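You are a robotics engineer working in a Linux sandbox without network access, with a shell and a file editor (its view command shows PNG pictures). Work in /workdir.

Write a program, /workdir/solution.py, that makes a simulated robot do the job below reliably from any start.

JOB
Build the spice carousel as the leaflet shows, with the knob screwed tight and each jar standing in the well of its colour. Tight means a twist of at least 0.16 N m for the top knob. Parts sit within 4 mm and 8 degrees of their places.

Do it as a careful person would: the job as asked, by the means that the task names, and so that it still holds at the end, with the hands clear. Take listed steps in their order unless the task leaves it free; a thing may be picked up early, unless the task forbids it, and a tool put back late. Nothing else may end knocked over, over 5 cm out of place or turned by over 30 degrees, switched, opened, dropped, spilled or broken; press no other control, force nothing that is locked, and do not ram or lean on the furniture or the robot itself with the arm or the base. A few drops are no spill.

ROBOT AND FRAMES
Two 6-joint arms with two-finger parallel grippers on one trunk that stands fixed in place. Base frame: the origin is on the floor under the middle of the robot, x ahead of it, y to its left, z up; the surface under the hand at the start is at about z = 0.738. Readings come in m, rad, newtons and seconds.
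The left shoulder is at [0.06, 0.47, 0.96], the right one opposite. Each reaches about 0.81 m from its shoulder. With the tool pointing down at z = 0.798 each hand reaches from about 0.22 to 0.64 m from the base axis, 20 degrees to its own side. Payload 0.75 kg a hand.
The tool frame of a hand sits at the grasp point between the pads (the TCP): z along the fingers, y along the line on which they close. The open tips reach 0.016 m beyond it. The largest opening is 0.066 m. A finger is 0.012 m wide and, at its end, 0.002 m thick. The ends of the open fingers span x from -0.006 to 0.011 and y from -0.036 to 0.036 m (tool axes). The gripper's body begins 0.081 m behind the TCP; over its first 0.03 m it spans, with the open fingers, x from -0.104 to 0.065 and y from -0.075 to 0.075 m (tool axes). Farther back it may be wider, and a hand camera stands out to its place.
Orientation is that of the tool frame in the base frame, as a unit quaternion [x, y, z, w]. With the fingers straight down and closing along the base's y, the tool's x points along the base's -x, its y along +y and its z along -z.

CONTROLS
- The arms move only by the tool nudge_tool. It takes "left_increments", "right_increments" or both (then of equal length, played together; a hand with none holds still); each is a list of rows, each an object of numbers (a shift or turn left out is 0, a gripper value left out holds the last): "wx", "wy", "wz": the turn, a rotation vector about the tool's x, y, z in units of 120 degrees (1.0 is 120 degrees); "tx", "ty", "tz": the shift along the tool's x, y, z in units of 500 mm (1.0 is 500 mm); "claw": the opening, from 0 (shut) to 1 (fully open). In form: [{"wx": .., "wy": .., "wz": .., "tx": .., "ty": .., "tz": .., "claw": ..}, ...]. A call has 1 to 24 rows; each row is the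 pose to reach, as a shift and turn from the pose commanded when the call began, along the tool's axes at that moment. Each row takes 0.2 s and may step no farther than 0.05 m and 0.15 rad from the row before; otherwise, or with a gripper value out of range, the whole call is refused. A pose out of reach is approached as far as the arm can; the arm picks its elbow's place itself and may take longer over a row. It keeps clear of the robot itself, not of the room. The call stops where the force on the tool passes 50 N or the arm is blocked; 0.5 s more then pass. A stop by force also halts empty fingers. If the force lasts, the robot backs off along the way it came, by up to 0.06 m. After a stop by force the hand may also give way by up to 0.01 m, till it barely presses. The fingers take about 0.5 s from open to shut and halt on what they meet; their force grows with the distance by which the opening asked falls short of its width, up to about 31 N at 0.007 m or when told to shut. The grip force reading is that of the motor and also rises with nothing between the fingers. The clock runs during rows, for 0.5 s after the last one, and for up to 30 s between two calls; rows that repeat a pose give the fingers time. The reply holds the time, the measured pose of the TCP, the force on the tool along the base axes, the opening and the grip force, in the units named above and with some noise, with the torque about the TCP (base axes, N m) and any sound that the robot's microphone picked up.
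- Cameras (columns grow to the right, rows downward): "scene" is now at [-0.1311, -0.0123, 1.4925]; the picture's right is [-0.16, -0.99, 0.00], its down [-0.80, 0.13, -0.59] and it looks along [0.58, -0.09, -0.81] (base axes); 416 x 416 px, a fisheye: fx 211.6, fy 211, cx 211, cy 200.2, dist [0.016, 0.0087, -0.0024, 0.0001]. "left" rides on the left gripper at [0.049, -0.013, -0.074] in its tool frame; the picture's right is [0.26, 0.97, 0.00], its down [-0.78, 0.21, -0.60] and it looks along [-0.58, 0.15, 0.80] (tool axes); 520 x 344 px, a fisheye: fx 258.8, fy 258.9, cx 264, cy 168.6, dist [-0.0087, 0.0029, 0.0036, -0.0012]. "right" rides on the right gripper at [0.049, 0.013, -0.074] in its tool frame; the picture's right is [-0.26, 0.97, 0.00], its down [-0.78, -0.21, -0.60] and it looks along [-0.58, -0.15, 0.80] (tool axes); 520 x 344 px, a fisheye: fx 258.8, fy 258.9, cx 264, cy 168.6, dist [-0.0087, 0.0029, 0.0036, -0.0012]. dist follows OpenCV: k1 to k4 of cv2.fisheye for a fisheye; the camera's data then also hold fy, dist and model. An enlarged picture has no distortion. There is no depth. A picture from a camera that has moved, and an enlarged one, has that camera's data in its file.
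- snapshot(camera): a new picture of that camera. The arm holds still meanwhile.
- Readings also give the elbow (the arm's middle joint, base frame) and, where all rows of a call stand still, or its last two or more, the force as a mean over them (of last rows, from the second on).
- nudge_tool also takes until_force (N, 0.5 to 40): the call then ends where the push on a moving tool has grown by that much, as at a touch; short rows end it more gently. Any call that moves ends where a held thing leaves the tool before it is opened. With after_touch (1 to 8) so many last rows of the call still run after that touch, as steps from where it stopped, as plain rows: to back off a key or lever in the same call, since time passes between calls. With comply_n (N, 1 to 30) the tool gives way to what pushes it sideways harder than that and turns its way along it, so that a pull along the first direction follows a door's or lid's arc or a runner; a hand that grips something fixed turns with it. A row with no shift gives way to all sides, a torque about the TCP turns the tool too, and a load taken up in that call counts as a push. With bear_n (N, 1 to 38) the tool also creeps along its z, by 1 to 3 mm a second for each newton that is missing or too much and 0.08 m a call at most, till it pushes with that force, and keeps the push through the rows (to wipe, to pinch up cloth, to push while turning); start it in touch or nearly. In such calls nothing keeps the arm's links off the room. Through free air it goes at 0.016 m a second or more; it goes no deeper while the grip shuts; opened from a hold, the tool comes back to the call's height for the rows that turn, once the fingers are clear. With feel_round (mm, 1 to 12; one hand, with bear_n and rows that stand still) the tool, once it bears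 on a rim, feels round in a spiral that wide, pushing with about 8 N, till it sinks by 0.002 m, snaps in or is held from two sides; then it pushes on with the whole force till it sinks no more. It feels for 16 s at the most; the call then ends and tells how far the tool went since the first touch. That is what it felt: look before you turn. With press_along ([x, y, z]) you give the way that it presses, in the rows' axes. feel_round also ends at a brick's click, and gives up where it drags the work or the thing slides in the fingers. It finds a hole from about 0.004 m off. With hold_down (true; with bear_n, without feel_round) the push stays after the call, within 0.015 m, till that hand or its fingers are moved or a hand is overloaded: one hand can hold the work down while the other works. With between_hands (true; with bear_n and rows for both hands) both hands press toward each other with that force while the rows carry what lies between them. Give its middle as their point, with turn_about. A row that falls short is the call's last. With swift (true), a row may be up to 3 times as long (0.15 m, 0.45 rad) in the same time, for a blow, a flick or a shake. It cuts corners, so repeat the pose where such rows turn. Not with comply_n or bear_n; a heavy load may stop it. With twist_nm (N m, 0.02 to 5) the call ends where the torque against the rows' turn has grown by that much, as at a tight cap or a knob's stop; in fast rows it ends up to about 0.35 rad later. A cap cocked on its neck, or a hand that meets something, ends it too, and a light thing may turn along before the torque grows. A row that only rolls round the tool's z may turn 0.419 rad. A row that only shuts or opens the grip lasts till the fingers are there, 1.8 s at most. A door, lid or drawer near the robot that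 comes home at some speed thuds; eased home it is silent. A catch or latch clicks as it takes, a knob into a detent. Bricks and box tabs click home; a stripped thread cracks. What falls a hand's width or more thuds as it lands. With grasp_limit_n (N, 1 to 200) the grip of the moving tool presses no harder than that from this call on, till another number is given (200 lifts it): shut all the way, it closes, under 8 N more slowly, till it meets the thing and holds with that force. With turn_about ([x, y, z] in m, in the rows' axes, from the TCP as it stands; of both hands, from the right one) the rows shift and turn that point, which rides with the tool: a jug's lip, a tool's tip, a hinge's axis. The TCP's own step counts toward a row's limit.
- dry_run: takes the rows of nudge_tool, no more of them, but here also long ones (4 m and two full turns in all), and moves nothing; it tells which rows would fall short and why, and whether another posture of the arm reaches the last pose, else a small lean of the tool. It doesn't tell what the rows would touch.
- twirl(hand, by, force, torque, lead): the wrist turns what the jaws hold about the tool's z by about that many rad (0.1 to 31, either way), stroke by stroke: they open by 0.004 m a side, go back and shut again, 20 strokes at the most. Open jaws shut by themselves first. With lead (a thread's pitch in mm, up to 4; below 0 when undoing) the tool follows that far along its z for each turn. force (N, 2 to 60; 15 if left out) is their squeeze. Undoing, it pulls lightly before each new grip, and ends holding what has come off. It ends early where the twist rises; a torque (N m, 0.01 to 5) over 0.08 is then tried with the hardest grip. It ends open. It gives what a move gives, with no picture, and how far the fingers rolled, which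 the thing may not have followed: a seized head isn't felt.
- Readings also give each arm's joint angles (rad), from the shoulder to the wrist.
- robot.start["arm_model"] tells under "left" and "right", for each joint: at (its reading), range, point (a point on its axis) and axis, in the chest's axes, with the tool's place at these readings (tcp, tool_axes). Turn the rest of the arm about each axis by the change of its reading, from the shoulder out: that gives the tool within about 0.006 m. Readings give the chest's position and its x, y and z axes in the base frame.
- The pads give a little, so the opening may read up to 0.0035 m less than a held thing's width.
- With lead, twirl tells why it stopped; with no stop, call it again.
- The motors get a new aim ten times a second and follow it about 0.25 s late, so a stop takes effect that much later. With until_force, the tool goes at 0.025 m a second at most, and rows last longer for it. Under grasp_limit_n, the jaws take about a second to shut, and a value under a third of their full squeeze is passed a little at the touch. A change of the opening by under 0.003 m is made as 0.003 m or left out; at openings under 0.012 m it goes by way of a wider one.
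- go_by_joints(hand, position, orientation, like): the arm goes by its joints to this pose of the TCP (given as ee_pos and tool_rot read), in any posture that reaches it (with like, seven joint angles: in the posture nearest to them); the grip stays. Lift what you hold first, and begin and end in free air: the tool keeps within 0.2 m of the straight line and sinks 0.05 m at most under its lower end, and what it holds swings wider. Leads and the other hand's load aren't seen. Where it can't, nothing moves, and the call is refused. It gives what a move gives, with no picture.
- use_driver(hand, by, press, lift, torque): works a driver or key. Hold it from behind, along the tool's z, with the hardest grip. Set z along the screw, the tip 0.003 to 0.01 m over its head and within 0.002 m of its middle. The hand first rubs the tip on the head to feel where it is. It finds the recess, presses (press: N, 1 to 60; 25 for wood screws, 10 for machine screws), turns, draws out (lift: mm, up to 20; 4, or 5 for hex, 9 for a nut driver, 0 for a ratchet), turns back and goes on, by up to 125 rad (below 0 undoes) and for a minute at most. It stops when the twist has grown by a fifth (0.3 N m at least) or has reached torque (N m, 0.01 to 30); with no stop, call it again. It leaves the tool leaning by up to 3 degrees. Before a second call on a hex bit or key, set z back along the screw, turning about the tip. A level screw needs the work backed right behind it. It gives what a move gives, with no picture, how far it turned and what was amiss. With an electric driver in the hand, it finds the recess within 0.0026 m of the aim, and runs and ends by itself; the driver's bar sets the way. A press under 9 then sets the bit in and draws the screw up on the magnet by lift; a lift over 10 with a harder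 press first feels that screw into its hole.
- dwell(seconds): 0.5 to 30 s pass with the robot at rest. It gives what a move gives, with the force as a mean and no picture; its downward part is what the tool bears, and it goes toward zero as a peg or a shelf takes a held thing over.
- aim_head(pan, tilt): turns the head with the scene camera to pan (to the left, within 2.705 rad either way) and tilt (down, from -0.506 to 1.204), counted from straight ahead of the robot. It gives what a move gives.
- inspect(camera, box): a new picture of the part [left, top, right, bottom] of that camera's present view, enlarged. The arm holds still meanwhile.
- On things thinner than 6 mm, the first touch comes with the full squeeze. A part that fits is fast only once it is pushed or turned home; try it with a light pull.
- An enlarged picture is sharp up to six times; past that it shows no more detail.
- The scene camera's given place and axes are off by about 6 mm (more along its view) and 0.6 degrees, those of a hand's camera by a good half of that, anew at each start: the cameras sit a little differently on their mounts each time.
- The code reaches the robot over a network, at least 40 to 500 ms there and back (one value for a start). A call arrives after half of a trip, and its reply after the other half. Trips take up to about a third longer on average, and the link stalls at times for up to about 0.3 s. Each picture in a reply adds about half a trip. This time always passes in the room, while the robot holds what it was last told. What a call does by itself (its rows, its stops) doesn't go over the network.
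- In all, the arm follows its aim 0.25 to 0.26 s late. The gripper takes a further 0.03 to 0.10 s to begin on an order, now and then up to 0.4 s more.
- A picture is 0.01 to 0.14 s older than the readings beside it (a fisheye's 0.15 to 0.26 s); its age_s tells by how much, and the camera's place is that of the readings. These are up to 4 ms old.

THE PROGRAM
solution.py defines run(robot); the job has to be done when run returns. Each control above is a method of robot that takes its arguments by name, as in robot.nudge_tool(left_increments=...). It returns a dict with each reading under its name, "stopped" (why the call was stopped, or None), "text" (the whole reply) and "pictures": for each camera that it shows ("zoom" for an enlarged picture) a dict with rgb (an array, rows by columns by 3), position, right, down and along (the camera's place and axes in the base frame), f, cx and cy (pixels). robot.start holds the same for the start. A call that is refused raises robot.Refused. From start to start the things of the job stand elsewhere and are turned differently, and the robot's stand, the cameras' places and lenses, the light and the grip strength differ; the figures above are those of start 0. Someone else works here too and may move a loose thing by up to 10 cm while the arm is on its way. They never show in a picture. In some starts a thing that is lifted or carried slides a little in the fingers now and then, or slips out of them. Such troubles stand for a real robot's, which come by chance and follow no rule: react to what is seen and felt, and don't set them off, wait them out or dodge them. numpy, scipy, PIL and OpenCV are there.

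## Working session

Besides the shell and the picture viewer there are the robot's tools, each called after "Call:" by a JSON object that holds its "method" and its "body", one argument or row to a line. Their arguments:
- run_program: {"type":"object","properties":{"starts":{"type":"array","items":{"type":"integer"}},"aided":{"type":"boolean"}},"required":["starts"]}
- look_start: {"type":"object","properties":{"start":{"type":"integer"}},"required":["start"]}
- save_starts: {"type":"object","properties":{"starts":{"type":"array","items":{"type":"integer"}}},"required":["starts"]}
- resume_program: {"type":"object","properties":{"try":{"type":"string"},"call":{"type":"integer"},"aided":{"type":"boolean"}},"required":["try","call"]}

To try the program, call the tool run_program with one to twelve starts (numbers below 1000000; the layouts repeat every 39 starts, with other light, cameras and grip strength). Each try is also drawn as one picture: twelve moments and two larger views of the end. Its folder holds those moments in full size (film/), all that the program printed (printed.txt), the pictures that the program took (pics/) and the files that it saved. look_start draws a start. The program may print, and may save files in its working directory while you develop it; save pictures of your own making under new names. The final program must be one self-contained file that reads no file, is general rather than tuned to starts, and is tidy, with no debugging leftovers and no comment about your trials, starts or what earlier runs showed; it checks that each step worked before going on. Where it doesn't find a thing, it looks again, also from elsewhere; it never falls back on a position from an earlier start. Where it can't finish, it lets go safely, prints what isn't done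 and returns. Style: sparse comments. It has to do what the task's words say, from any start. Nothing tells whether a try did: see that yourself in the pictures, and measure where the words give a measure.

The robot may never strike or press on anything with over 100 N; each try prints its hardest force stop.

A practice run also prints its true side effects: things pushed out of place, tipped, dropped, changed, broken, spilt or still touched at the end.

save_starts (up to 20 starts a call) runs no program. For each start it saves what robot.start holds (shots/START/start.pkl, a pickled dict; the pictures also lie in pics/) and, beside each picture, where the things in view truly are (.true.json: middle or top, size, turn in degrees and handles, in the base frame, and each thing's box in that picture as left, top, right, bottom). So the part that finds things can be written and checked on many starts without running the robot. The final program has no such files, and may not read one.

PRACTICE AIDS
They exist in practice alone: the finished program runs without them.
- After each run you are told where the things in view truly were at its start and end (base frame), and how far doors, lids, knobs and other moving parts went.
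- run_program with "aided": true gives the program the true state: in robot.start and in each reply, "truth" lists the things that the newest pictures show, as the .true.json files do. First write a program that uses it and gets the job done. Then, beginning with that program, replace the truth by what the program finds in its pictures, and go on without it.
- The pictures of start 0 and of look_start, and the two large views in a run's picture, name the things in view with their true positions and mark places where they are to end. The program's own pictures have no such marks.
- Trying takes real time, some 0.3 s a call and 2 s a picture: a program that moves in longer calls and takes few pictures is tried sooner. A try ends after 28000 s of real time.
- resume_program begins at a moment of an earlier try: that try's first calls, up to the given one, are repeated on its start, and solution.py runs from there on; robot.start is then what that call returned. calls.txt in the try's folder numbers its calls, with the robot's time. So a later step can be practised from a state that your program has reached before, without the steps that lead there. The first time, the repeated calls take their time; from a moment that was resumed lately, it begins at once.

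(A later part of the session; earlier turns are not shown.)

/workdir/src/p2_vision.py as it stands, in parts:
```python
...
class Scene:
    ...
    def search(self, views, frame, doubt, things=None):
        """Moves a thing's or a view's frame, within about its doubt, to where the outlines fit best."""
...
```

Call:
{"method": "run_program", "body": {
  "starts": [6,8,13,16,17,18,19,20],
  "aided": true
}}

```text
start 6: the program ran to its end; ended at 1524 s after 969 calls; force stops 0; side effects: none; picture: runs/040_start6/film.png
truly, at the start (base frame, m): carousel foot middle [0.445, -0.107, 0.851], turned 177.0 degrees; thrust bearing middle [0.422, 0.169, 0.742], turned -141.0 degrees; wooden column middle [0.481, -0.304, 0.77], turned 34.0 degrees; paprika jar middle [0.332, -0.246, 0.773], turned 11.0 degrees; turmeric jar middle [0.398, -0.36, 0.773], turned 30.0 degrees; oregano jar middle [0.635, 0.11, 0.773], turned -127.0 degrees; cumin jar middle [0.572, -0.279, 0.773], turned 133.0 degrees; ginger jar middle [0.307, -0.102, 0.773], turned 36.0 degrees; large carousel tray middle [0.573, 0.253, 0.755], turned 175.0 degrees; cayenne jar middle [0.475, -0.228, 0.773], turned -85.0 degrees; sumac jar middle [0.341, 0.031, 0.773], turned 49.0 degrees; cloves jar middle [0.582, -0.034, 0.773], turned 86.0 degrees; nutmeg jar middle [0.305, 0.298, 0.773], turned 8.0 degrees; small carousel tray middle [0.574, -0.449, 0.778], turned 139.0 degrees; top knob middle [0.442, 0.089, 0.748], turned 56.0 degrees
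truly, at the end (base frame, m): carousel foot middle [0.353, 0.041, 0.851], turned 178.0 degrees; wooden column middle [0.353, 0.041, 0.837], turned 31.0 degrees; paprika jar middle [0.384, 0.091, 0.81], turned -92.0 degrees; turmeric jar middle [0.316, 0.087, 0.81], turned 99.0 degrees; oregano jar middle [0.299, 0.02, 0.81], turned -98.0 degrees; cumin jar middle [0.357, -0.017, 0.81], turned -137.0 degrees; ginger jar middle [0.409, 0.027, 0.81], turned -35.0 degrees; large carousel tray middle [0.353, 0.041, 0.786], turned 148.0 degrees; cayenne jar middle [0.315, 0.073, 0.91], turned -56.0 degrees; sumac jar middle [0.319, 0.002, 0.91], turned 119.0 degrees; cloves jar middle [0.391, 0.007, 0.91], turned 145.0 degrees; nutmeg jar middle [0.387, 0.079, 0.91], turned -80.0 degrees; small carousel tray middle [0.353, 0.041, 0.91], turned -131.0 degrees; top knob middle [0.353, 0.041, 0.963], turned 7.0 degrees
The carousel is built; the knob took 0.30 N m.
calls 969 cpu 108

start 8: the program ran to its end; ended at 1342 s after 960 calls; force stops 0; side effects: none; picture: runs/040_start8/film.png
truly, at the start (base frame, m): carousel foot middle [0.499, 0.041, 0.849], turned -84.0 degrees; thrust bearing middle [0.539, 0.258, 0.751], turned -33.0 degrees; wooden column middle [0.636, 0.137, 0.776], turned -116.0 degrees; paprika jar middle [0.349, 0.224, 0.778], turned -170.0 degrees; turmeric jar middle [0.32, -0.192, 0.778], turned 151.0 degrees; oregano jar middle [0.458, 0.412, 0.778], turned 123.0 degrees; cumin jar middle [0.358, -0.096, 0.778], turned -22.0 degrees; ginger jar middle [0.445, -0.332, 0.778], turned 12.0 degrees; large carousel tray middle [0.627, 0.386, 0.762], turned 4.0 degrees; cayenne jar middle [0.619, 0.054, 0.778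], turned -121.0 degrees; sumac jar middle [0.466, 0.156, 0.778], turned 74.0 degrees; cloves jar middle [0.364, 0.001, 0.778], turned -100.0 degrees; nutmeg jar middle [0.347, 0.309, 0.778], turned 177.0 degrees; small carousel tray middle [0.648, -0.277, 0.783], turned -161.0 degrees; top knob middle [0.639, -0.038, 0.756], turned -133.0 degrees
truly, at the end (base frame, m): carousel foot middle [0.365, -0.028, 0.849], turned -75.0 degrees; wooden column middle [0.365, -0.028, 0.836], turned -125.0 degrees; paprika jar middle [0.356, -0.08, 0.811], turned -110.0 degrees; turmeric jar middle [0.412, -0.053, 0.811], turned -89.0 degrees; oregano jar middle [0.403, 0.009, 0.811], turned 2.0 degrees; cumin jar middle [0.342, 0.02, 0.811], turned -124.0 degrees; ginger jar middle [0.312, -0.037, 0.811], turned 5.0 degrees; large carousel tray middle [0.365, -0.028, 0.791], turned -9.0 degrees; cayenne jar middle [0.619, 0.054, 0.778], turned -121.0 degrees; sumac jar middle [0.466, 0.156, 0.778], turned 74.0 degrees; cloves jar middle [0.355, 0.099, 0.778], turned -89.0 degrees; nutmeg jar middle [0.347, 0.309, 0.778], turned 177.0 degrees; small carousel tray middle [0.365, -0.028, 0.902], turned -132.0 degrees; top knob middle [0.365, -0.028, 0.95], turned 170.0 degrees
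Looking again, since the column is not seen in its place.
Looking again, since the place of the red jar is out of reach.
Looking again, since the place of the red jar is out of reach.
Looking again, since the place of the red jar is out of reach.
Looking again, since the place of the red jar is out of reach.
Looking again, since the place of the red jar is out of reach.
[('build', 1916), ('_rec2', 2023)] RuntimeError('trouble')
calls 960 cpu 114

start 13: the program ran to its end; ended at 1402 s after 983 calls; force stops 0; side effects: none; picture: runs/040_start13/film.png
truly, at the start (base frame, m): carousel foot middle [0.438, -0.109, 0.843], turned -85.0 degrees; thrust bearing middle [0.308, -0.003, 0.746], turned 33.0 degrees; wooden column middle [0.607, -0.175, 0.77], turned -110.0 degrees; paprika jar middle [0.422, 0.089, 0.773], turned 55.0 degrees; turmeric jar middle [0.324, -0.472, 0.773], turned 70.0 degrees; oregano jar middle [0.442, 0.268, 0.773], turned -100.0 degrees; cumin jar middle [0.632, -0.072, 0.773], turned -87.0 degrees; ginger jar middle [0.437, -0.253, 0.773], turned -145.0 degrees; large carousel tray middle [0.601, 0.272, 0.757], turned 93.0 degrees; cayenne jar middle [0.548, 0.003, 0.773], turned -3.0 degrees; sumac jar middle [0.458, 0.342, 0.773], turned 141.0 degrees; cloves jar middle [0.402, 0.164, 0.773], turned -117.0 degrees; nutmeg jar middle [0.585, 0.121, 0.773], turned 116.0 degrees; small carousel tray middle [0.488, -0.435, 0.778], turned -132.0 degrees; top knob middle [0.273, -0.358, 0.751], turned 10.0 degrees
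truly, at the end (base frame, m): carousel foot middle [0.345, -0.044, 0.843], turned -99.0 degrees; paprika jar middle [0.377, -0.085, 0.806], turned 74.0 degrees; turmeric jar middle [0.395, -0.027, 0.806], turned 54.0 degrees; oregano jar middle [0.344, 0.007, 0.806], turned -151.0 degrees; cumin jar middle [0.295, -0.03, 0.806], turned -100.0 degrees; ginger jar middle [0.316, -0.087, 0.806], turned -127.0 degrees; large carousel tray middle [0.346, -0.044, 0.785], turned 38.0 degrees; cayenne jar middle [0.3, -0.043, 0.895], turned 5.0 degrees; sumac jar middle [0.345, -0.089, 0.895], turned 139.0 degrees; cloves jar middle [0.391, -0.046, 0.895], turned -26.0 degrees; nutmeg jar middle [0.345, 0.001, 0.895], turned 66.0 degrees; small carousel tray middle [0.345, -0.044, 0.895], turned -91.0 degrees; top knob middle [0.345, -0.044, 0.942], turned 59.0 degrees
Looking again, since the blue jar has left the hand.
The carousel is built; the knob took 0.28 N m.
calls 983 cpu 108

start 16: the program ran to its end; ended at 1286 s after 698 calls; force stops 0; side effects: none; picture: runs/040_start16/film.png
truly, at the start (base frame, m): carousel foot middle [0.557, -0.142, 0.844], turned -97.0 degrees; thrust bearing middle [0.391, 0.12, 0.748], turned -136.0 degrees; wooden column middle [0.572, -0.03, 0.772], turned -12.0 degrees; paprika jar middle [0.43, -0.014, 0.775], turned 103.0 degrees; turmeric jar middle [0.473, -0.264, 0.775], turned 93.0 degrees; oregano jar middle [0.431, 0.347, 0.775], turned -50.0 degrees; cumin jar middle [0.351, -0.221, 0.775], turned -65.0 degrees; ginger jar middle [0.272, -0.323, 0.775], turned -88.0 degrees; large carousel tray middle [0.692, 0.167, 0.759], turned 11.0 degrees; cayenne jar middle [0.289, -0.421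, 0.775], turned 88.0 degrees; sumac jar middle [0.354, -0.147, 0.775], turned 42.0 degrees; cloves jar middle [0.28, -0.029, 0.775], turned 2.0 degrees; nutmeg jar middle [0.485, 0.251, 0.775], turned -94.0 degrees; small carousel tray middle [0.458, -0.497, 0.779], turned -42.0 degrees; top knob middle [0.485, -0.349, 0.752], turned -82.0 degrees; leaflet middle [0.741, -0.224, 0.876], turned -94.0 degrees
truly, at the end (base frame, m): carousel foot middle [0.33, -0.02, 0.844], turned -97.0 degrees; thrust bearing middle [0.33, -0.02, 0.905], turned -156.0 degrees; wooden column middle [0.572, -0.03, 0.772], turned -12.0 degrees; paprika jar middle [0.449, 0.026, 0.775], turned 103.0 degrees; turmeric jar middle [0.473, -0.264, 0.775], turned 93.0 degrees; oregano jar middle [0.431, 0.347, 0.775], turned -50.0 degrees; cumin jar middle [0.351, -0.221, 0.775], turned -65.0 degrees; ginger jar middle [0.272, -0.323, 0.775], turned -88.0 degrees; large carousel tray middle [0.692, 0.167, 0.759], turned 11.0 degrees; cayenne jar middle [0.289, -0.421, 0.775], turned 88.0 degrees; sumac jar middle [0.496, -0.153, 0.775], turned 32.0 degrees; cloves jar middle [0.511, 0.122, 0.775], turned 32.0 degrees; nutmeg jar middle [0.485, 0.251, 0.775], turned -94.0 degrees; small carousel tray middle [0.458, -0.497, 0.779], turned -42.0 degrees; top knob middle [0.565, -0.37, 0.752], turned -91.0 degrees; leaflet middle [0.741, -0.224, 0.876], turned -94.0 degrees
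Looking again, since the left arm stopped: stopped in row 8 (left hand): the held thing left the tool; the commanded pose is now the measured one.
Looking again, since the bearing has left the hand.
Looking again, since the bearing is not where it was thought to be.
Looking again, since a part that is due cannot be seen.
Looking again, since the bearing is not where it was thought to be.
Looking again, since a part that is due cannot be seen.
[('build', 1916), ('_rec2', 2023)] RuntimeError('trouble')
calls 698 cpu 128

start 17: the program ran to its end; ended at 2025 s after 1159 calls; force stops 0; side effects: none; picture: runs/040_start17/film.png
truly, at the start (base frame, m): carousel foot middle [0.433, 0.003, 0.846], turned -99.0 degrees; thrust bearing middle [0.415, 0.15, 0.744], turned 109.0 degrees; wooden column middle [0.642, 0.021, 0.769], turned -102.0 degrees; paprika jar middle [0.461, 0.39, 0.772], turned -2.0 degrees; turmeric jar middle [0.249, -0.273, 0.772], turned 6.0 degrees; oregano jar middle [0.531, 0.363, 0.772], turned 54.0 degrees; cumin jar middle [0.339, -0.279, 0.772], turned -113.0 degrees; ginger jar middle [0.527, -0.149, 0.772], turned 20.0 degrees; large carousel tray middle [0.667, 0.305, 0.756], turned 88.0 degrees; cayenne jar middle [0.316, -0.013, 0.772], turned -59.0 degrees; sumac jar middle [0.561, 0.046, 0.772], turned -41.0 degrees; cloves jar middle [0.448, 0.314, 0.772], turned -87.0 degrees; nutmeg jar middle [0.568, 0.142, 0.772], turned -22.0 degrees; small carousel tray middle [0.493, -0.314, 0.777], turned -114.0 degrees; top knob middle [0.373, 0.247, 0.749], turned -163.0 degrees
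truly, at the end (base frame, m): carousel foot middle [0.364, 0.043, 0.846], turned -105.0 degrees; wooden column middle [0.364, 0.043, 0.832], turned -64.0 degrees; paprika jar middle [0.416, 0.029, 0.807], turned 13.0 degrees; turmeric jar middle [0.393, 0.088, 0.807], turned 24.0 degrees; oregano jar middle [0.33, 0.085, 0.807], turned 20.0 degrees; cumin jar middle [0.313, 0.023, 0.807], turned -132.0 degrees; ginger jar middle [0.367, -0.012, 0.807], turned 74.0 degrees; large carousel tray middle [0.364, 0.042, 0.785], turned 75.0 degrees; cayenne jar middle [0.327, 0.072, 0.901], turned -121.0 degrees; sumac jar middle [0.333, 0.006, 0.901], turned -41.0 degrees; cloves jar middle [0.401, 0.012, 0.901], turned -96.0 degrees; nutmeg jar middle [0.393, 0.08, 0.901], turned -112.0 degrees; small carousel tray middle [0.364, 0.043, 0.901], turned -129.0 degrees; top knob middle [0.364, 0.043, 0.95], turned -154.0 degrees
Looking again, since the knob does not go into its place.
The carousel is built; the knob took 0.28 N m.
calls 1159 cpu 247

start 18: the program ran to its end; ended at 1080 s after 630 calls; force stops 0; side effects: none; picture: runs/040_start18/film.png
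truly, at the start (base frame, m): carousel foot middle [0.47, 0.137, 0.85], turned -106.0 degrees; thrust bearing middle [0.444, 0.431, 0.754], turned -166.0 degrees; wooden column middle [0.48, 0.032, 0.778], turned 3.0 degrees; paprika jar middle [0.605, 0.267, 0.781], turned 77.0 degrees; turmeric jar middle [0.309, 0.142, 0.781], turned 125.0 degrees; oregano jar middle [0.46, 0.278, 0.781], turned 108.0 degrees; cumin jar middle [0.311, -0.029, 0.781], turned 61.0 degrees; ginger jar middle [0.655, 0.103, 0.781], turned 139.0 degrees; large carousel tray middle [0.57, 0.565, 0.765], turned 1.0 degrees; cayenne jar middle [0.435, -0.226, 0.781], turned -93.0 degrees; sumac jar middle [0.52, 0.35, 0.781], turned -82.0 degrees; cloves jar middle [0.348, 0.524, 0.781], turned -36.0 degrees; nutmeg jar middle [0.541, 0.264, 0.781], turned 171.0 degrees; small carousel tray middle [0.59, -0.253, 0.786], turned 109.0 degrees; top knob middle [0.456, -0.069, 0.759], turned 66.0 degrees
truly, at the end (base frame, m): carousel foot middle [0.351, -0.03, 0.85], turned -100.0 degrees; thrust bearing middle [0.351, -0.03, 0.902], turned -159.0 degrees; wooden column middle [0.529, 0.006, 0.778], turned -17.0 degrees; paprika jar middle [0.605, 0.267, 0.781], turned 77.0 degrees; turmeric jar middle [0.309, 0.142, 0.781], turned 125.0 degrees; oregano jar middle [0.42, 0.436, 0.781], turned 128.0 degrees; cumin jar middle [0.351, 0.245, 0.781], turned 92.0 degrees; ginger jar middle [0.655, 0.103, 0.781], turned 139.0 degrees; large carousel tray middle [0.57, 0.565, 0.765], turned 1.0 degrees; cayenne jar middle [0.435, -0.226, 0.781], turned -93.0 degrees; sumac jar middle [0.52, 0.35, 0.781], turned -82.0 degrees; cloves jar middle [0.348, 0.524, 0.781], turned -36.0 degrees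; nutmeg jar middle [0.541, 0.264, 0.781], turned 171.0 degrees; small carousel tray middle [0.59, -0.253, 0.786], turned 109.0 degrees
Looking again, since the left arm stopped: stopped in row 10 (left hand): the held thing left the tool; the commanded pose is now the measured one.
Looking again, since the right arm stopped: stopped in row 6 (right hand): the held thing left the tool; the commanded pose is now the measured one.
Looking again, since the bearing has left the hand.
Looking again, since the bearing is not where it was thought to be.
Looking again, since a part that is due cannot be seen.
Looking again, since a part that is due cannot be seen.
[('build', 1916), ('_rec2', 2023)] RuntimeError('trouble')
calls 630 cpu 119

start 19: the program ran to its end; ended at 701 s after 419 calls; force stops 0; side effects: none; picture: runs/040_start19/film.png
truly, at the start (base frame, m): carousel foot middle [0.456, -0.091, 0.852], turned -97.0 degrees; thrust bearing middle [0.318, -0.05, 0.745], turned 45.0 degrees; wooden column middle [0.517, 0.008, 0.772], turned -116.0 degrees; paprika jar middle [0.406, 0.147, 0.775], turned 122.0 degrees; turmeric jar middle [0.301, -0.272, 0.775], turned 147.0 degrees; oregano jar middle [0.461, 0.415, 0.775], turned -79.0 degrees; cumin jar middle [0.234, -0.363, 0.775], turned -171.0 degrees; ginger jar middle [0.3, 0.037, 0.775], turned 111.0 degrees; large carousel tray middle [0.595, 0.287, 0.757], turned 89.0 degrees; cayenne jar middle [0.585, -0.101, 0.775], turned -43.0 degrees; sumac jar middle [0.564, 0.081, 0.775], turned -79.0 degrees; cloves jar middle [0.459, -0.219, 0.775], turned 61.0 degrees; nutmeg jar middle [0.447, 0.062, 0.775], turned 12.0 degrees; small carousel tray middle [0.476, -0.441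, 0.78], turned -33.0 degrees; top knob middle [0.373, -0.206, 0.75], turned -120.0 degrees
truly, at the end (base frame, m): carousel foot middle [0.339, -0.048, 0.852], turned -104.0 degrees; thrust bearing middle [0.338, -0.048, 0.898], turned 74.0 degrees; wooden column middle [0.517, 0.008, 0.772], turned -116.0 degrees; paprika jar middle [0.406, 0.147, 0.775], turned 122.0 degrees; turmeric jar middle [0.301, -0.272, 0.775], turned 147.0 degrees; oregano jar middle [0.461, 0.415, 0.775], turned -79.0 degrees; cumin jar middle [0.234, -0.363, 0.775], turned -171.0 degrees; ginger jar middle [0.4, 0.259, 0.775], turned 141.0 degrees; large carousel tray middle [0.595, 0.287, 0.757], turned 89.0 degrees; cayenne jar middle [0.585, -0.101, 0.775], turned -43.0 degrees; sumac jar middle [0.564, 0.081, 0.775], turned -79.0 degrees; cloves jar middle [0.459, -0.219, 0.775], turned 61.0 degrees; nutmeg jar middle [0.447, 0.062, 0.775], turned 12.0 degrees; small carousel tray middle [0.476, -0.441, 0.78], turned -33.0 degrees; top knob middle [0.373, -0.206, 0.75], turned -120.0 degrees; leaflet middle [0.795, -0.055, 0.872], turned -98.0 degrees
Looking again, since the bearing has left the hand.
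Looking again, since the left arm stopped: stopped in row 10 (left hand): the held thing left the tool; the commanded pose is now the measured one.
Looking again, since the right arm stopped: stopped in row 4 (right hand): the held thing left the tool; the commanded pose is now the measured one.
Looking again, since the foot is not where it was thought to be.
Looking again, since the foot is not where it was thought to be.
Looking again, since the right arm stopped: stopped in row 5 (right hand): the held thing left the tool; the commanded pose is now the measured one.
[('build', 1916), ('_rec2', 2023)] RuntimeError('trouble')
calls 419 cpu 75

start 20: the program ran to its end; ended at 1534 s after 982 calls; force stops 0; side effects: none; picture: runs/040_start20/film.png
truly, at the start (base frame, m): carousel foot middle [0.504, -0.07, 0.837], turned -97.0 degrees; thrust bearing middle [0.494, 0.252, 0.739], turned 33.0 degrees; wooden column middle [0.617, -0.28, 0.764], turned 138.0 degrees; paprika jar middle [0.455, 0.143, 0.767], turned -14.0 degrees; turmeric jar middle [0.293, -0.402, 0.767], turned -80.0 degrees; oregano jar middle [0.356, 0.14, 0.767], turned 169.0 degrees; cumin jar middle [0.306, -0.279, 0.767], turned 137.0 degrees; ginger jar middle [0.358, -0.437, 0.767], turned 10.0 degrees; large carousel tray middle [0.644, 0.179, 0.751], turned 80.0 degrees; cayenne jar middle [0.512, -0.248, 0.767], turned -124.0 degrees; sumac jar middle [0.318, -0.032, 0.767], turned 151.0 degrees; cloves jar middle [0.607, -0.215, 0.767], turned -130.0 degrees; nutmeg jar middle [0.499, 0.351, 0.767], turned -95.0 degrees; small carousel tray middle [0.498, -0.452, 0.771], turned 168.0 degrees; top knob middle [0.394, -0.256, 0.744], turned -131.0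 degrees; leaflet middle [0.774, -0.23, 0.867], turned -92.0 degrees
truly, at the end (base frame, m): carousel foot middle [0.354, -0.029, 0.837], turned -90.0 degrees; paprika jar middle [0.382, -0.074, 0.8], turned 23.0 degrees; turmeric jar middle [0.405, -0.017, 0.8], turned -102.0 degrees; oregano jar middle [0.357, 0.023, 0.8], turned 158.0 degrees; cumin jar middle [0.305, -0.01, 0.8], turned 178.0 degrees; ginger jar middle [0.32, -0.071, 0.8], turned 99.0 degrees; large carousel tray middle [0.354, -0.03, 0.779], turned 32.0 degrees; cayenne jar middle [0.325, 0.006, 0.89], turned -14.0 degrees; sumac jar middle [0.319, -0.058, 0.89], turned 141.0 degrees; cloves jar middle [0.383, -0.064, 0.89], turned -31.0 degrees; nutmeg jar middle [0.388, -0.001, 0.89], turned 154.0 degrees; small carousel tray middle [0.353, -0.03, 0.89], turned -140.0 degrees; top knob middle [0.354, -0.029, 0.938], turned 93.0 degrees
Looking again, since the fingers missed the bearing.
Looking again, since the left arm stopped: stopped in row 15 (left hand): the held thing left the tool; the commanded pose is now the measured one.
Looking again, since the right arm stopped: stopped in row 4 (right hand): the held thing left the tool; the commanded pose is now the measured one.
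The carousel is built; the knob took 0.28 N m.
calls 982 cpu 98
```

```bash
cd /workdir && cat dev/tr.sh; grep -n 'insert bearing' runs/040_start{16,18,19,20}/trace.txt; awk '/bring bearing/{f=1} f' runs/040_start19/trace.txt | grep -v review | cut -c1-190 | head -90
```

```text
#!/bin/bash
# tr.sh run [from] [to]
awk -v a=${2:-0} -v b=${3:-99999} '$1>=a && $1<=b' /workdir/runs/$1*/trace.txt | grep -v 'track s ok' | sed 's/large tray/LT/g;s/small tray/ST/g;s/ tilt 0.0//g;s/ yaw -\?0.0//g;s/ jar//g' | cut -c1-${W:-150}
runs/040_start16/trace.txt:87:258  insert bearing left lean 49 at [0.327, -0.021, 0.763] cost 1.9
runs/040_start18/trace.txt:103:269  insert bearing left lean 49 at [0.348, -0.031, 0.769] cost 1.9
runs/040_start19/trace.txt:84:246  insert bearing right lean 49 at [0.325, -0.03, 0.762] cost 1.9
runs/040_start20/trace.txt:69:216  insert bearing left lean 49 at [0.352, -0.03, 0.754] cost 2.1
225 bring bearing
225  grip bearing right lean 49 at [0.578, -0.211, 0.741] cost 0.8
231   track s ok m 0.95 sh 1.0 ; blue jar [-0. 0. 0.] yaw 0.0 tilt 0.0 h 0.0 |T [1.4 3. 1.4] 0
232   track s ok m 0.88 sh 1.0 ; black jar [-0. -0. 0.] yaw 0.0 tilt 0.0 h 0.0 |T [0.7 4.6 1.4] 0
234   track r ok m 0.87 sh 1.0 ; bearing [0.1 -0.5 0.4] yaw -0.0 tilt 0.0 h 0.4 |T [0.9 5.8 2.] 0
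236   settle 2 [0.8 1. 2.5]
238   track r ok m 0.82 sh 1.0 ; bearing [0.1 0.1 0.3] yaw -0.0 tilt 0.0 h 0.3 |T [1. 5.9 1.9] 0
241   settle 3 [0.6 0.1 1.3]
242   settle 1 [-0.9 -0.1 -0.5]
243   shut 0.042 23.9
246  track r ok m 0.86 sh 0.9 ; bearing [-0.4 0.5 0.6] yaw -0.0 tilt 0.2 h 22.8 |T [0.4 6.8 2.4] 0
246  insert bearing right lean 49 at [0.325, -0.03, 0.762] cost 1.9
249   track s ok m 0.92 sh 1.0 ; black jar [0. 0. 0.] yaw 0.0 tilt 0.0 h 0.0 |T [0.7 4.6 1.4] 0
251   track r ok m 0.88 sh 0.9 ; bearing [0.6 -0.6 0.] yaw 0.0 tilt 0.5 h 238.4 |T [-0.9 1.8 2.] 0
251   track r ok m 0.70 sh 0.1 ; foot [-0.9 -0.6 -0.] yaw 0.0 tilt 0.0 h -0.0 |T [-0.9 3. 1.8] 0
256   settle 4 [-0.3 0.1 0.4]
257   slide [-0.3 0.7 -0.2] F [1.2 1.1 2.9] h 216.7 |T [-0.6 2.3 2.3] 0
257  work_down right bearing
258   slide [-0.6 -0.6 -8.8] F [2.3 -1.1 11.2] h 207.5 |T [-0.1 1.9 2.1] 1
259   slide [-0.1 -1.1 -5.9] F [-5.5 -4.8 10.6] 4.0 h 204.2 |T [-0.7 2.4 1.8] 0
260   slide [0. -0.6 0.2] F [-5.2 -2.8 11.3] 8.0 h 200.7 |T [-0.7 2.9 2.3] 0
261   slide [-1.4 0.8 2.4] F [-3.5 -1.7 15.7] 12.0 h 194.8 |T [-0.4 2.5 1.4] 1
262   slide [-1.8 1.4 2.6] F [-4.2 -3. 20.3] 16.0 h 186.3 |T [0. 2.8 0.9] 1
263   slide [-8.5 18.1 34.5] F [-3.6 -5.9 -0.7] 17.0 h 143.4 |T [5.7 -4.2 -40.] 5
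265   TROUBLE the bearing has left the hand
265 recover
268  slide [-0.1 -0.7 -1.5] F [0.2 0.4 -6.1]
268  survey
279   track s ok m 0.81 sh 2.2 ; foot [6.3 -10.2 -0.] yaw 0.0 tilt 0.0 h -0.0 |T [-1. 3.8 1.8] 0
279   track s ok m 0.73 sh 3.2 ; large tray [0. -0. 0.] yaw 0.0 tilt 0.0 h 0.0 |T [-3.6 5.5 2.1] 0
279   track s ok m 0.95 sh 4.0 ; column [0. -0. 0.] yaw -0.0 tilt 0.0 h 0.0 |T [-1.3 4.5 1.5] 0
279   track s ok m 0.76 sh 2.1 ; small tray [0. -0. 0.] yaw -0.0 tilt 0.0 h 0.0 |T [1.8 6.1 1.7] 0
279   track s ok m 0.84 sh 1.6 ; knob [0. 0. 0.] yaw -0.0 tilt 0.0 h 0.0 |T [0.1 4.5 1.6] 0
279   track s ok m 0.95 sh 2.0 ; red jar [-0. 0. 0.] yaw 0.0 tilt 0.0 h -0.0 |T [-1.9 3.7 1.4] 0
279   track s ok m 0.90 sh 2.0 ; yellow jar [-0. -0. 0.] yaw 0.0 tilt 0.0 h 0.0 |T [1.8 4. 1.4] 0
279   track s ok m 0.94 sh 2.0 ; green jar [-0. 0. 0.] yaw -0.0 tilt 0.0 h 0.0 |T [-4.1 4.3 1.4] 0
279   track s ok m 0.96 sh 1.0 ; blue jar [0. 0. 0.] yaw 0.0 tilt 0.0 h 0.0 |T [1.9 3. 1.4] 0
279   track s ok m 0.83 sh 4.0 ; white jar [0. 0. 0.] yaw -0.0 tilt 0.0 h -0.0 |T [-2.8 3.8 1.4] 0
279   track s ok m 0.96 sh 1.6 ; orange jar [-0. -0. 0.] yaw -0.0 tilt 0.0 h 0.0 |T [-0.8 5.6 1.4] 0
279   track s ok m 0.90 sh 2.3 ; purple jar [0. -0. 0.] yaw 0.0 tilt 0.0 h 0.0 |T [-3.2 4.7 1.4] 0
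279   track s ok m 0.86 sh 3.3 ; black jar [0. -0. 0.] yaw 0.0 tilt 0.0 h 0.0 |T [1.2 4.6 1.4] 0
279   track s ok m 0.90 sh 2.9 ; pink jar [0. 0. 0.] yaw -0.0 tilt 0.0 h 0.0 |T [-1.7 4.5 1.4] 0
279   FOUND bearing [0.33 -0.04 0.93] |T [-0. 3.8 2.2] 5
279 bring bearing
279  grip bearing left lean 49 at [0.332, -0.044, 0.926] cost 1.9
284   track s ok m 0.95 sh 1.0 ; blue jar [-0.5 -0. 0.] yaw 0.0 tilt 0.0 h 0.0 |T [1.4 3. 1.4] 0
285   track s ok m 0.90 sh 1.0 ; black jar [-0.4 0. 0.] yaw 0.0 tilt 0.0 h 0.0 |T [0.8 4.6 1.4] 0
287   track l ok m 0.72 sh 1.1 ; foot [0.5 -1.2 -3.1] yaw 0.0 tilt 0.0 h -3.1 |T [-0.5 2.6 -1.3] 0
288   settle 1 [-1.3 -0.6 0.2]
290   track l ok m 0.55 sh 1.1 ; foot [0.9 1.6 0.9] yaw 0.0 tilt 0.0 h 0.9 |T [0.4 4.2 2.6] 0
291   settle 1 [-0.9 -0.5 0.7]
292   settle 1 [-0.9 -0.7 0.8]
293   shut 0.0423 23.8
293  work_down left bearing
294   slide [0.3 1.7 -15.5] F [-0.5 5.2 15.7] h 182.1 |T [-0.3 2.6 0.7] 5
296   slide [-0.5 0. -0.2] F [10.2 -10.1 2.1] 4.0 h 179.9 |T [-0.4 2.3 0.5] 6
298   slide [-1.5 -1.2 1.9] F [10. -10.7 5.2] 8.0 h 175.8 |T [-0.4 2.6 0.4] 6
300   slide [-2.5 -2.3 2.8] F [9.4 -11.3 9.7] 12.0 h 168.9 |T [-0.4 2.7 -0.5] 3
301   TROUBLE the left arm stopped: stopped in row 10 (left hand): the held thing left the tool; the commanded pose is now the measured one
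301 recover
304  slide [0.7 0.2 3.8] F [8.4 -7.6 -4.5]
304  survey
315   track s ok m 0.81 sh 2.3 ; foot [0. 0. 0.] yaw 0.0 tilt 0.0 h -0.0 |T [-0.6 3.2 1.8] 0
315   track s ok m 0.72 sh 3.2 ; large tray [0. -0. 0.] yaw -0.0 tilt 0.0 h 0.0 |T [-3.6 5.5 2.1] 0
315   track s ok m 0.95 sh 4.0 ; column [0. -0. 0.] yaw -0.0 tilt 0.0 h 0.0 |T [-1.3 4.5 1.5] 0
315   track s ok m 0.76 sh 2.1 ; small tray [-0. -0. 0.] yaw -0.0 tilt 0.0 h 0.0 |T [1.8 6.1 1.7] 0
315   track s ok m 0.85 sh 1.6 ; knob [-0. 0. 0.] yaw -0.0 tilt 0.0 h 0.0 |T [0.1 4.5 1.6] 0
315   track s ok m 0.94 sh 2.0 ; red jar [-0. 0. 0.] yaw 0.0 tilt 0.0 h -0.0 |T [-1.8 3.7 1.4] 0
315   track s ok m 0.90 sh 2.0 ; yellow jar [0. -0. 0.] yaw 0.0 tilt 0.0 h 0.0 |T [1.9 4.1 1.4] 0
315   track s ok m 0.95 sh 2.0 ; green jar [-0. 0. 0.] yaw -0.0 tilt 0.0 h 0.0 |T [-4.1 4.3 1.4] 0
315   track s ok m 0.96 sh 1.0 ; blue jar [0. 0. 0.] yaw 0.0 tilt 0.0 h 0.0 |T [2. 3. 1.4] 0
315   track s ok m 0.82 sh 4.0 ; white jar [0. 0. 0.] yaw -0.0 tilt 0.0 h -0.0 |T [-2.8 3.8 1.4] 0
315   track s ok m 0.96 sh 1.6 ; orange jar [0. -0. 0.] yaw -0.0 tilt 0.0 h 0.0 |T [-0.8 5.6 1.4] 0
315   track s ok m 0.90 sh 2.3 ; purple jar [0. 0. 0.] yaw 0.0 tilt 0.0 h 0.0 |T [-3.3 4.7 1.4] 0
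315   track s ok m 0.86 sh 3.3 ; black jar [0. -0. 0.] yaw 0.0 tilt 0.0 h 0.0 |T [1.2 4.6 1.4] 0
315   track s ok m 0.88 sh 2.9 ; pink jar [0. 0. 0.] yaw -0.0 tilt 0.0 h 0.0 |T [-1.7 4.5 1.4] 0
315   FOUND bearing [0.34 -0.04 0.91] |T [-0.6 4.2 2.2] 2
315 bring bearing
315  grip bearing right lean 56 at [0.335, -0.041, 0.91] cost 2.1
320   track s ok m 0.95 sh 1.0 ; blue jar [-0.5 -0. 0.] yaw 0.0 tilt 0.0 h 0.0 |T [1.4 3. 1.4] 0
321   track s ok m 0.89 sh 1.0 ; black jar [-0.4 0. 0.] yaw 0.0 tilt 0.0 h 0.0 |T [0.7 4.6 1.4] 0
323   track r ok m 0.83 sh 1.1 ; foot [1.6 -2.4 0.7] yaw 0.0 tilt 0.0 h 0.7 |T [0.9 0.8 2.5] 0
325   settle 2 [0.7 1.8 1.3]
327   track r ok m 0.77 sh 1.1 ; foot [-0.8 0.6 -0.5] yaw 0.0 tilt 0.0 h -0.5 |T [0.1 1.4 1.3] 0
330   settle 3 [-0.2 0.5 1.3]
331   settle 1 [-0.3 -0.6 -1.2]
332   shut 0.0426 23.7
332  work_down right bearing
333   slide [0.4 -1.1 -13.8] F [-1.9 -6.4 14.8] h 164.4 |T [0.1 2.9 -2.] 2
334   slide [-0.4 -0.2 -0.7] F [-6.4 -3.5 6.3] 4.0 h 160.8 |T [0.9 2. -4.6] 2
```

```bash
cd /workdir && cat > dev/wd.py <<'E'
import re,sys,glob
for f in sorted(sum((glob.glob(f'/workdir/runs/{p}/trace.txt') for p in sys.argv[2:]),[])):
    cur=None
    for l in list(open(f))+['0 bring']:
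        if 'work_down' in l and sys.argv[1] in l: cur=[l.split()[2][0]];continue
        if 'insert' in l or ' grip ' in l: lean=re.search(r'lean (\S+)',l)[1]
        if cur is None: continue
        m=re.search(r'slide .* F \[(.*?)\] (\S*) ?h (\S+)',l)
        if m:
            F=[float(x) for x in m[1].split()];cur.append('%.0f(%.0f/%.0f)'%(float(m[3]),F[2],(F[0]**2+F[1]**2)**.5))
        if 'TROUBLE' in l or 'bring' in l: print(f.split('/')[-2].replace('_start','.'),lean,*cur[:17],'..%d'%len(cur),'TROUBLE'*('TROUBLE' in l));cur=None
E
python3 dev/wd.py bearing '03[678]*' '040*'
```

```text
036.3 49 l 185(12/4) 175(2/11) 160(3/15) 149(4/8) 136(1/14) 125(11/6) 115(2/10) 99(1/16) 87(4/5) 73(-0/12) 61(12/16) 50(0/10) 36(-0/15) 27(3/6) 19(2/9) ..16 
036.4 49 r 209(14/5) 206(11/10) 200(11/5) 192(16/5) 180(19/4) 171(18/8) 161(18/3) 147(20/3) 137(19/5) 126(19/1) 112(21/3) 102(19/6) 90(20/3) 75(20/3) 65(19/5) 53(21/4) ..20 
036.5 49 l 191(9/5) 178(5/8) 166(10/6) 152(5/7) 140(9/4) 126(6/7) 114(9/5) 100(6/5) 88(8/3) 75(7/7) 62(9/10) 50(9/9) 37(6/4) 24(8/8) 22(10/12) 20(8/8) ..22 
036.6 49 l 214(8/3) 207(5/9) 203(12/8) 197(14/6) 188(18/5) 178(21/7) 166(22/6) 155(23/9) 143(23/8) 132(22/9) 120(23/8) 108(24/8) 97(22/7) 80(19/3) 71(26/16) 62(22/9) ..30 
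036.6 49 r 26(16/18) 25(-1/11) 21(2/10) ..4 
036.7 49 r 196(13/2) 192(5/9) 188(8/10) 181(12/9) 170(14/11) 156(15/9) 149(14/6) 140(12/11) 127(15/9) 118(13/7) 108(12/10) 96(15/11) 83(15/10) 74(13/5) 65(12/9) 53(13/11) ..25 
037.10 49 r 198(13/4) 194(9/6) 188(10/6) 175(11/3) 166(12/9) 154(13/4) 145(12/5) 131(15/9) 127(12/10) 122(9/6) 114(12/5) 98(13/2) 84(15/7) 80(15/12) 77(10/6) 71(14/6) ..27 
037.10 49 r 26(16/15) 25(7/5) 21(11/5) 21(24/10) 21(27/12) ..6 
037.3 49 l 185(9/7) 176(1/10) 161(0/14) 152(2/9) 140(1/12) 121(1/15) 105(1/7) 94(12/6) 84(-0/10) 69(-2/15) 58(1/5) 46(-1/10) 27(-1/14) 19(2/5) ..15 
037.6 49 l 212(8/4) 209(5/11) 206(7/10) 200(8/13) 192(14/13) 181(15/13) 169(16/9) 156(16/12) 149(11/7) 141(13/10) 130(13/11) 120(16/8) 116(11/16) 107(15/11) 98(14/13) 88(14/11) ..37 TROUBLE
037.6 49 r 31(21/22) 29(9/8) 26(12/5) 23(18/4) ..5 
037.8 49 l 192(15/3) 188(6/7) 181(8/4) 167(11/2) 157(12/7) 143(13/4) 136(13/9) 127(11/5) 112(12/2) 101(13/8) 86(13/3) 75(14/12) 65(13/5) 49(13/2) 36(14/9) 30(20/19) ..21 
037.9 49 l 204(13/6) 200(2/11) 194(6/11) 185(9/11) 168(10/12) 156(13/5) 150(6/7) 145(6/11) 136(7/12) 120(8/13) 109(12/4) 94(9/11) 86(10/5) 75(6/11) 58(8/12) 46(10/5) ..20 
038.10 49 r 198(14/4) 193(9/7) 187(11/5) 174(13/3) 165(14/7) 154(12/5) 135(14/1) 119(16/8) 112(13/10) 107(12/6) 99(14/5) 83(15/2) 69(14/5) 63(15/9) 59(10/4) 52(12/1) ..20 
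038.11 49 l 201(10/3) 195(8/8) 182(8/6) 177(7/8) 170(8/6) 149(9/9) 138(11/9) 122(10/9) 116(9/9) 108(10/5) 90(9/5) 79(10/6) 66(10/3) 61(10/12) 55(12/6) 39(10/4) ..19 
038.12 49 l 215(9/2) 212(5/13) 208(6/14) 201(9/16) 190(13/16) 178(14/16) 170(11/11) 160(11/17) 148(13/16) 135(14/13) 126(10/10) 117(10/15) 105(10/16) 92(11/14) 84(11/9) 74(10/13) ..24 
038.13 49 r 188(17/4) 185(8/8) 181(11/4) 175(16/3) 165(20/4) 152(22/6) 140(24/6) 132(21/10) 123(21/3) 112(22/4) 100(24/6) 88(24/5) 76(25/8) 62(24/6) 54(24/8) 45(22/5) ..22 
038.14 49 l 202(16/4) 198(4/12) 193(4/14) 183(8/15) 167(11/17) 155(11/10) 142(10/15) 134(9/9) 123(7/14) 107(8/16) 95(10/9) 80(7/16) 72(11/6) 64(8/12) 51(7/16) 40(7/10) ..21 
038.15 49 l 206(7/2) 192(2/11) 184(9/2) 172(-1/14) 150(-1/13) 136(0/10) 127(9/2) 116(-2/13) 96(-0/12) 84(-1/10) 69(-1/12) 59(9/10) 49(-2/10) 33(-1/12) 24(-1/8) 21(2/8) ..17 
038.2 49 l 190(15/7) 187(7/8) 181(12/7) 172(17/6) 154(18/6) 144(23/20) 131(19/8) 123(20/16) 112(18/8) 94(22/7) 80(25/17) 74(19/18) 68(16/8) 57(18/5) 40(22/6) 28(23/13) ..21 
038.8 49 l 191(13/3) 186(2/13) 179(4/15) 162(6/18) 153(8/8) 139(5/14) 132(6/6) 124(5/12) 108(5/17) 97(6/9) 83(5/13) 76(6/5) 66(3/11) 50(2/16) 38(6/4) 23(4/11) ..18 
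040.13 49 r 189(13/5) 186(7/7) 182(11/4) 176(16/5) 166(20/7) 154(22/7) 144(24/7) 132(22/5) 120(23/7) 108(24/6) 96(22/5) 83(24/6) 75(21/8) 67(20/3) 58(23/3) 48(24/4) ..22 
040.16 49 l 189(15/4) 185(4/9) 181(6/9) 174(11/12) 163(13/14) ..6 TROUBLE
040.16 49 r 162(16/4) 159(7/10) 148(7/14) 120(8/14) 111(19/15) 105(19/14) ..7 TROUBLE
040.17 49 l 198(16/4) 194(8/9) 187(10/6) 173(13/7) 163(16/13) 149(13/5) 141(15/13) 133(12/7) 118(14/4) 108(15/12) 95(15/6) 88(14/9) 81(12/5) 68(14/4) 57(15/9) 44(13/3) ..22 
040.18 49 l 186(12/2) 183(4/9) 178(8/10) 170(10/13) ..5 TROUBLE
040.18 49 r 170(19/5) 167(4/7) 164(11/7) 157(16/8) ..5 TROUBLE
040.18 56 r 156(18/4) 153(5/8) 140(7/8) 112(9/9) 103(18/12) 99(22/14) ..7 TROUBLE
040.19 49 r 208(11/3) 204(11/7) 201(11/6) 195(16/4) 186(20/5) 143(-1/7) ..7 TROUBLE
040.19 49 l 182(16/5) 180(2/14) 176(5/15) 169(10/15) ..5 TROUBLE
040.19 56 r 164(15/7) 161(6/7) 157(10/5) 151(15/5) ..5 TROUBLE
040.19 49 r 153(15/4) 150(7/8) 143(9/5) ..4 TROUBLE
040.20 49 l 191(13/4) 188(1/15) 184(5/17) 178(8/16) 169(14/15) 158(15/15) 149(13/17) 138(16/16) 128(16/13) 117(16/13) 107(15/13) ..12 TROUBLE
040.20 49 r 106(21/12) 104(7/9) 100(12/5) 94(17/5) 86(23/6) 74(24/6) 70(23/5) 45(12/4) ..9 TROUBLE
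040.20 49 r 59(23/25) 57(10/13) 55(12/9) 52(20/10) 47(23/8) 41(26/9) 39(26/9) 34(27/10) 29(25/9) 23(26/12) 22(33/18) 22(29/14) 22(27/10) 22(33/11) 22(36/14) 22(36/14) ..18 
040.6 49 l 210(11/3) 206(5/10) 203(7/14) 197(10/14) 188(14/15) 178(16/12) 166(15/13) 156(16/12) 145(15/12) 134(15/11) 123(15/14) 112(15/11) 102(15/12) 92(14/13) 82(14/11) 73(13/14) ..23 
040.8 49 l 190(11/4) 187(3/13) 180(5/15) 166(5/17) 159(7/8) 148(4/12) 127(6/17) 113(8/8) 108(5/6) 104(1/13) 94(2/17) 77(4/20) 65(7/8) 50(5/15) 44(8/5) 37(3/15) ..19 
```

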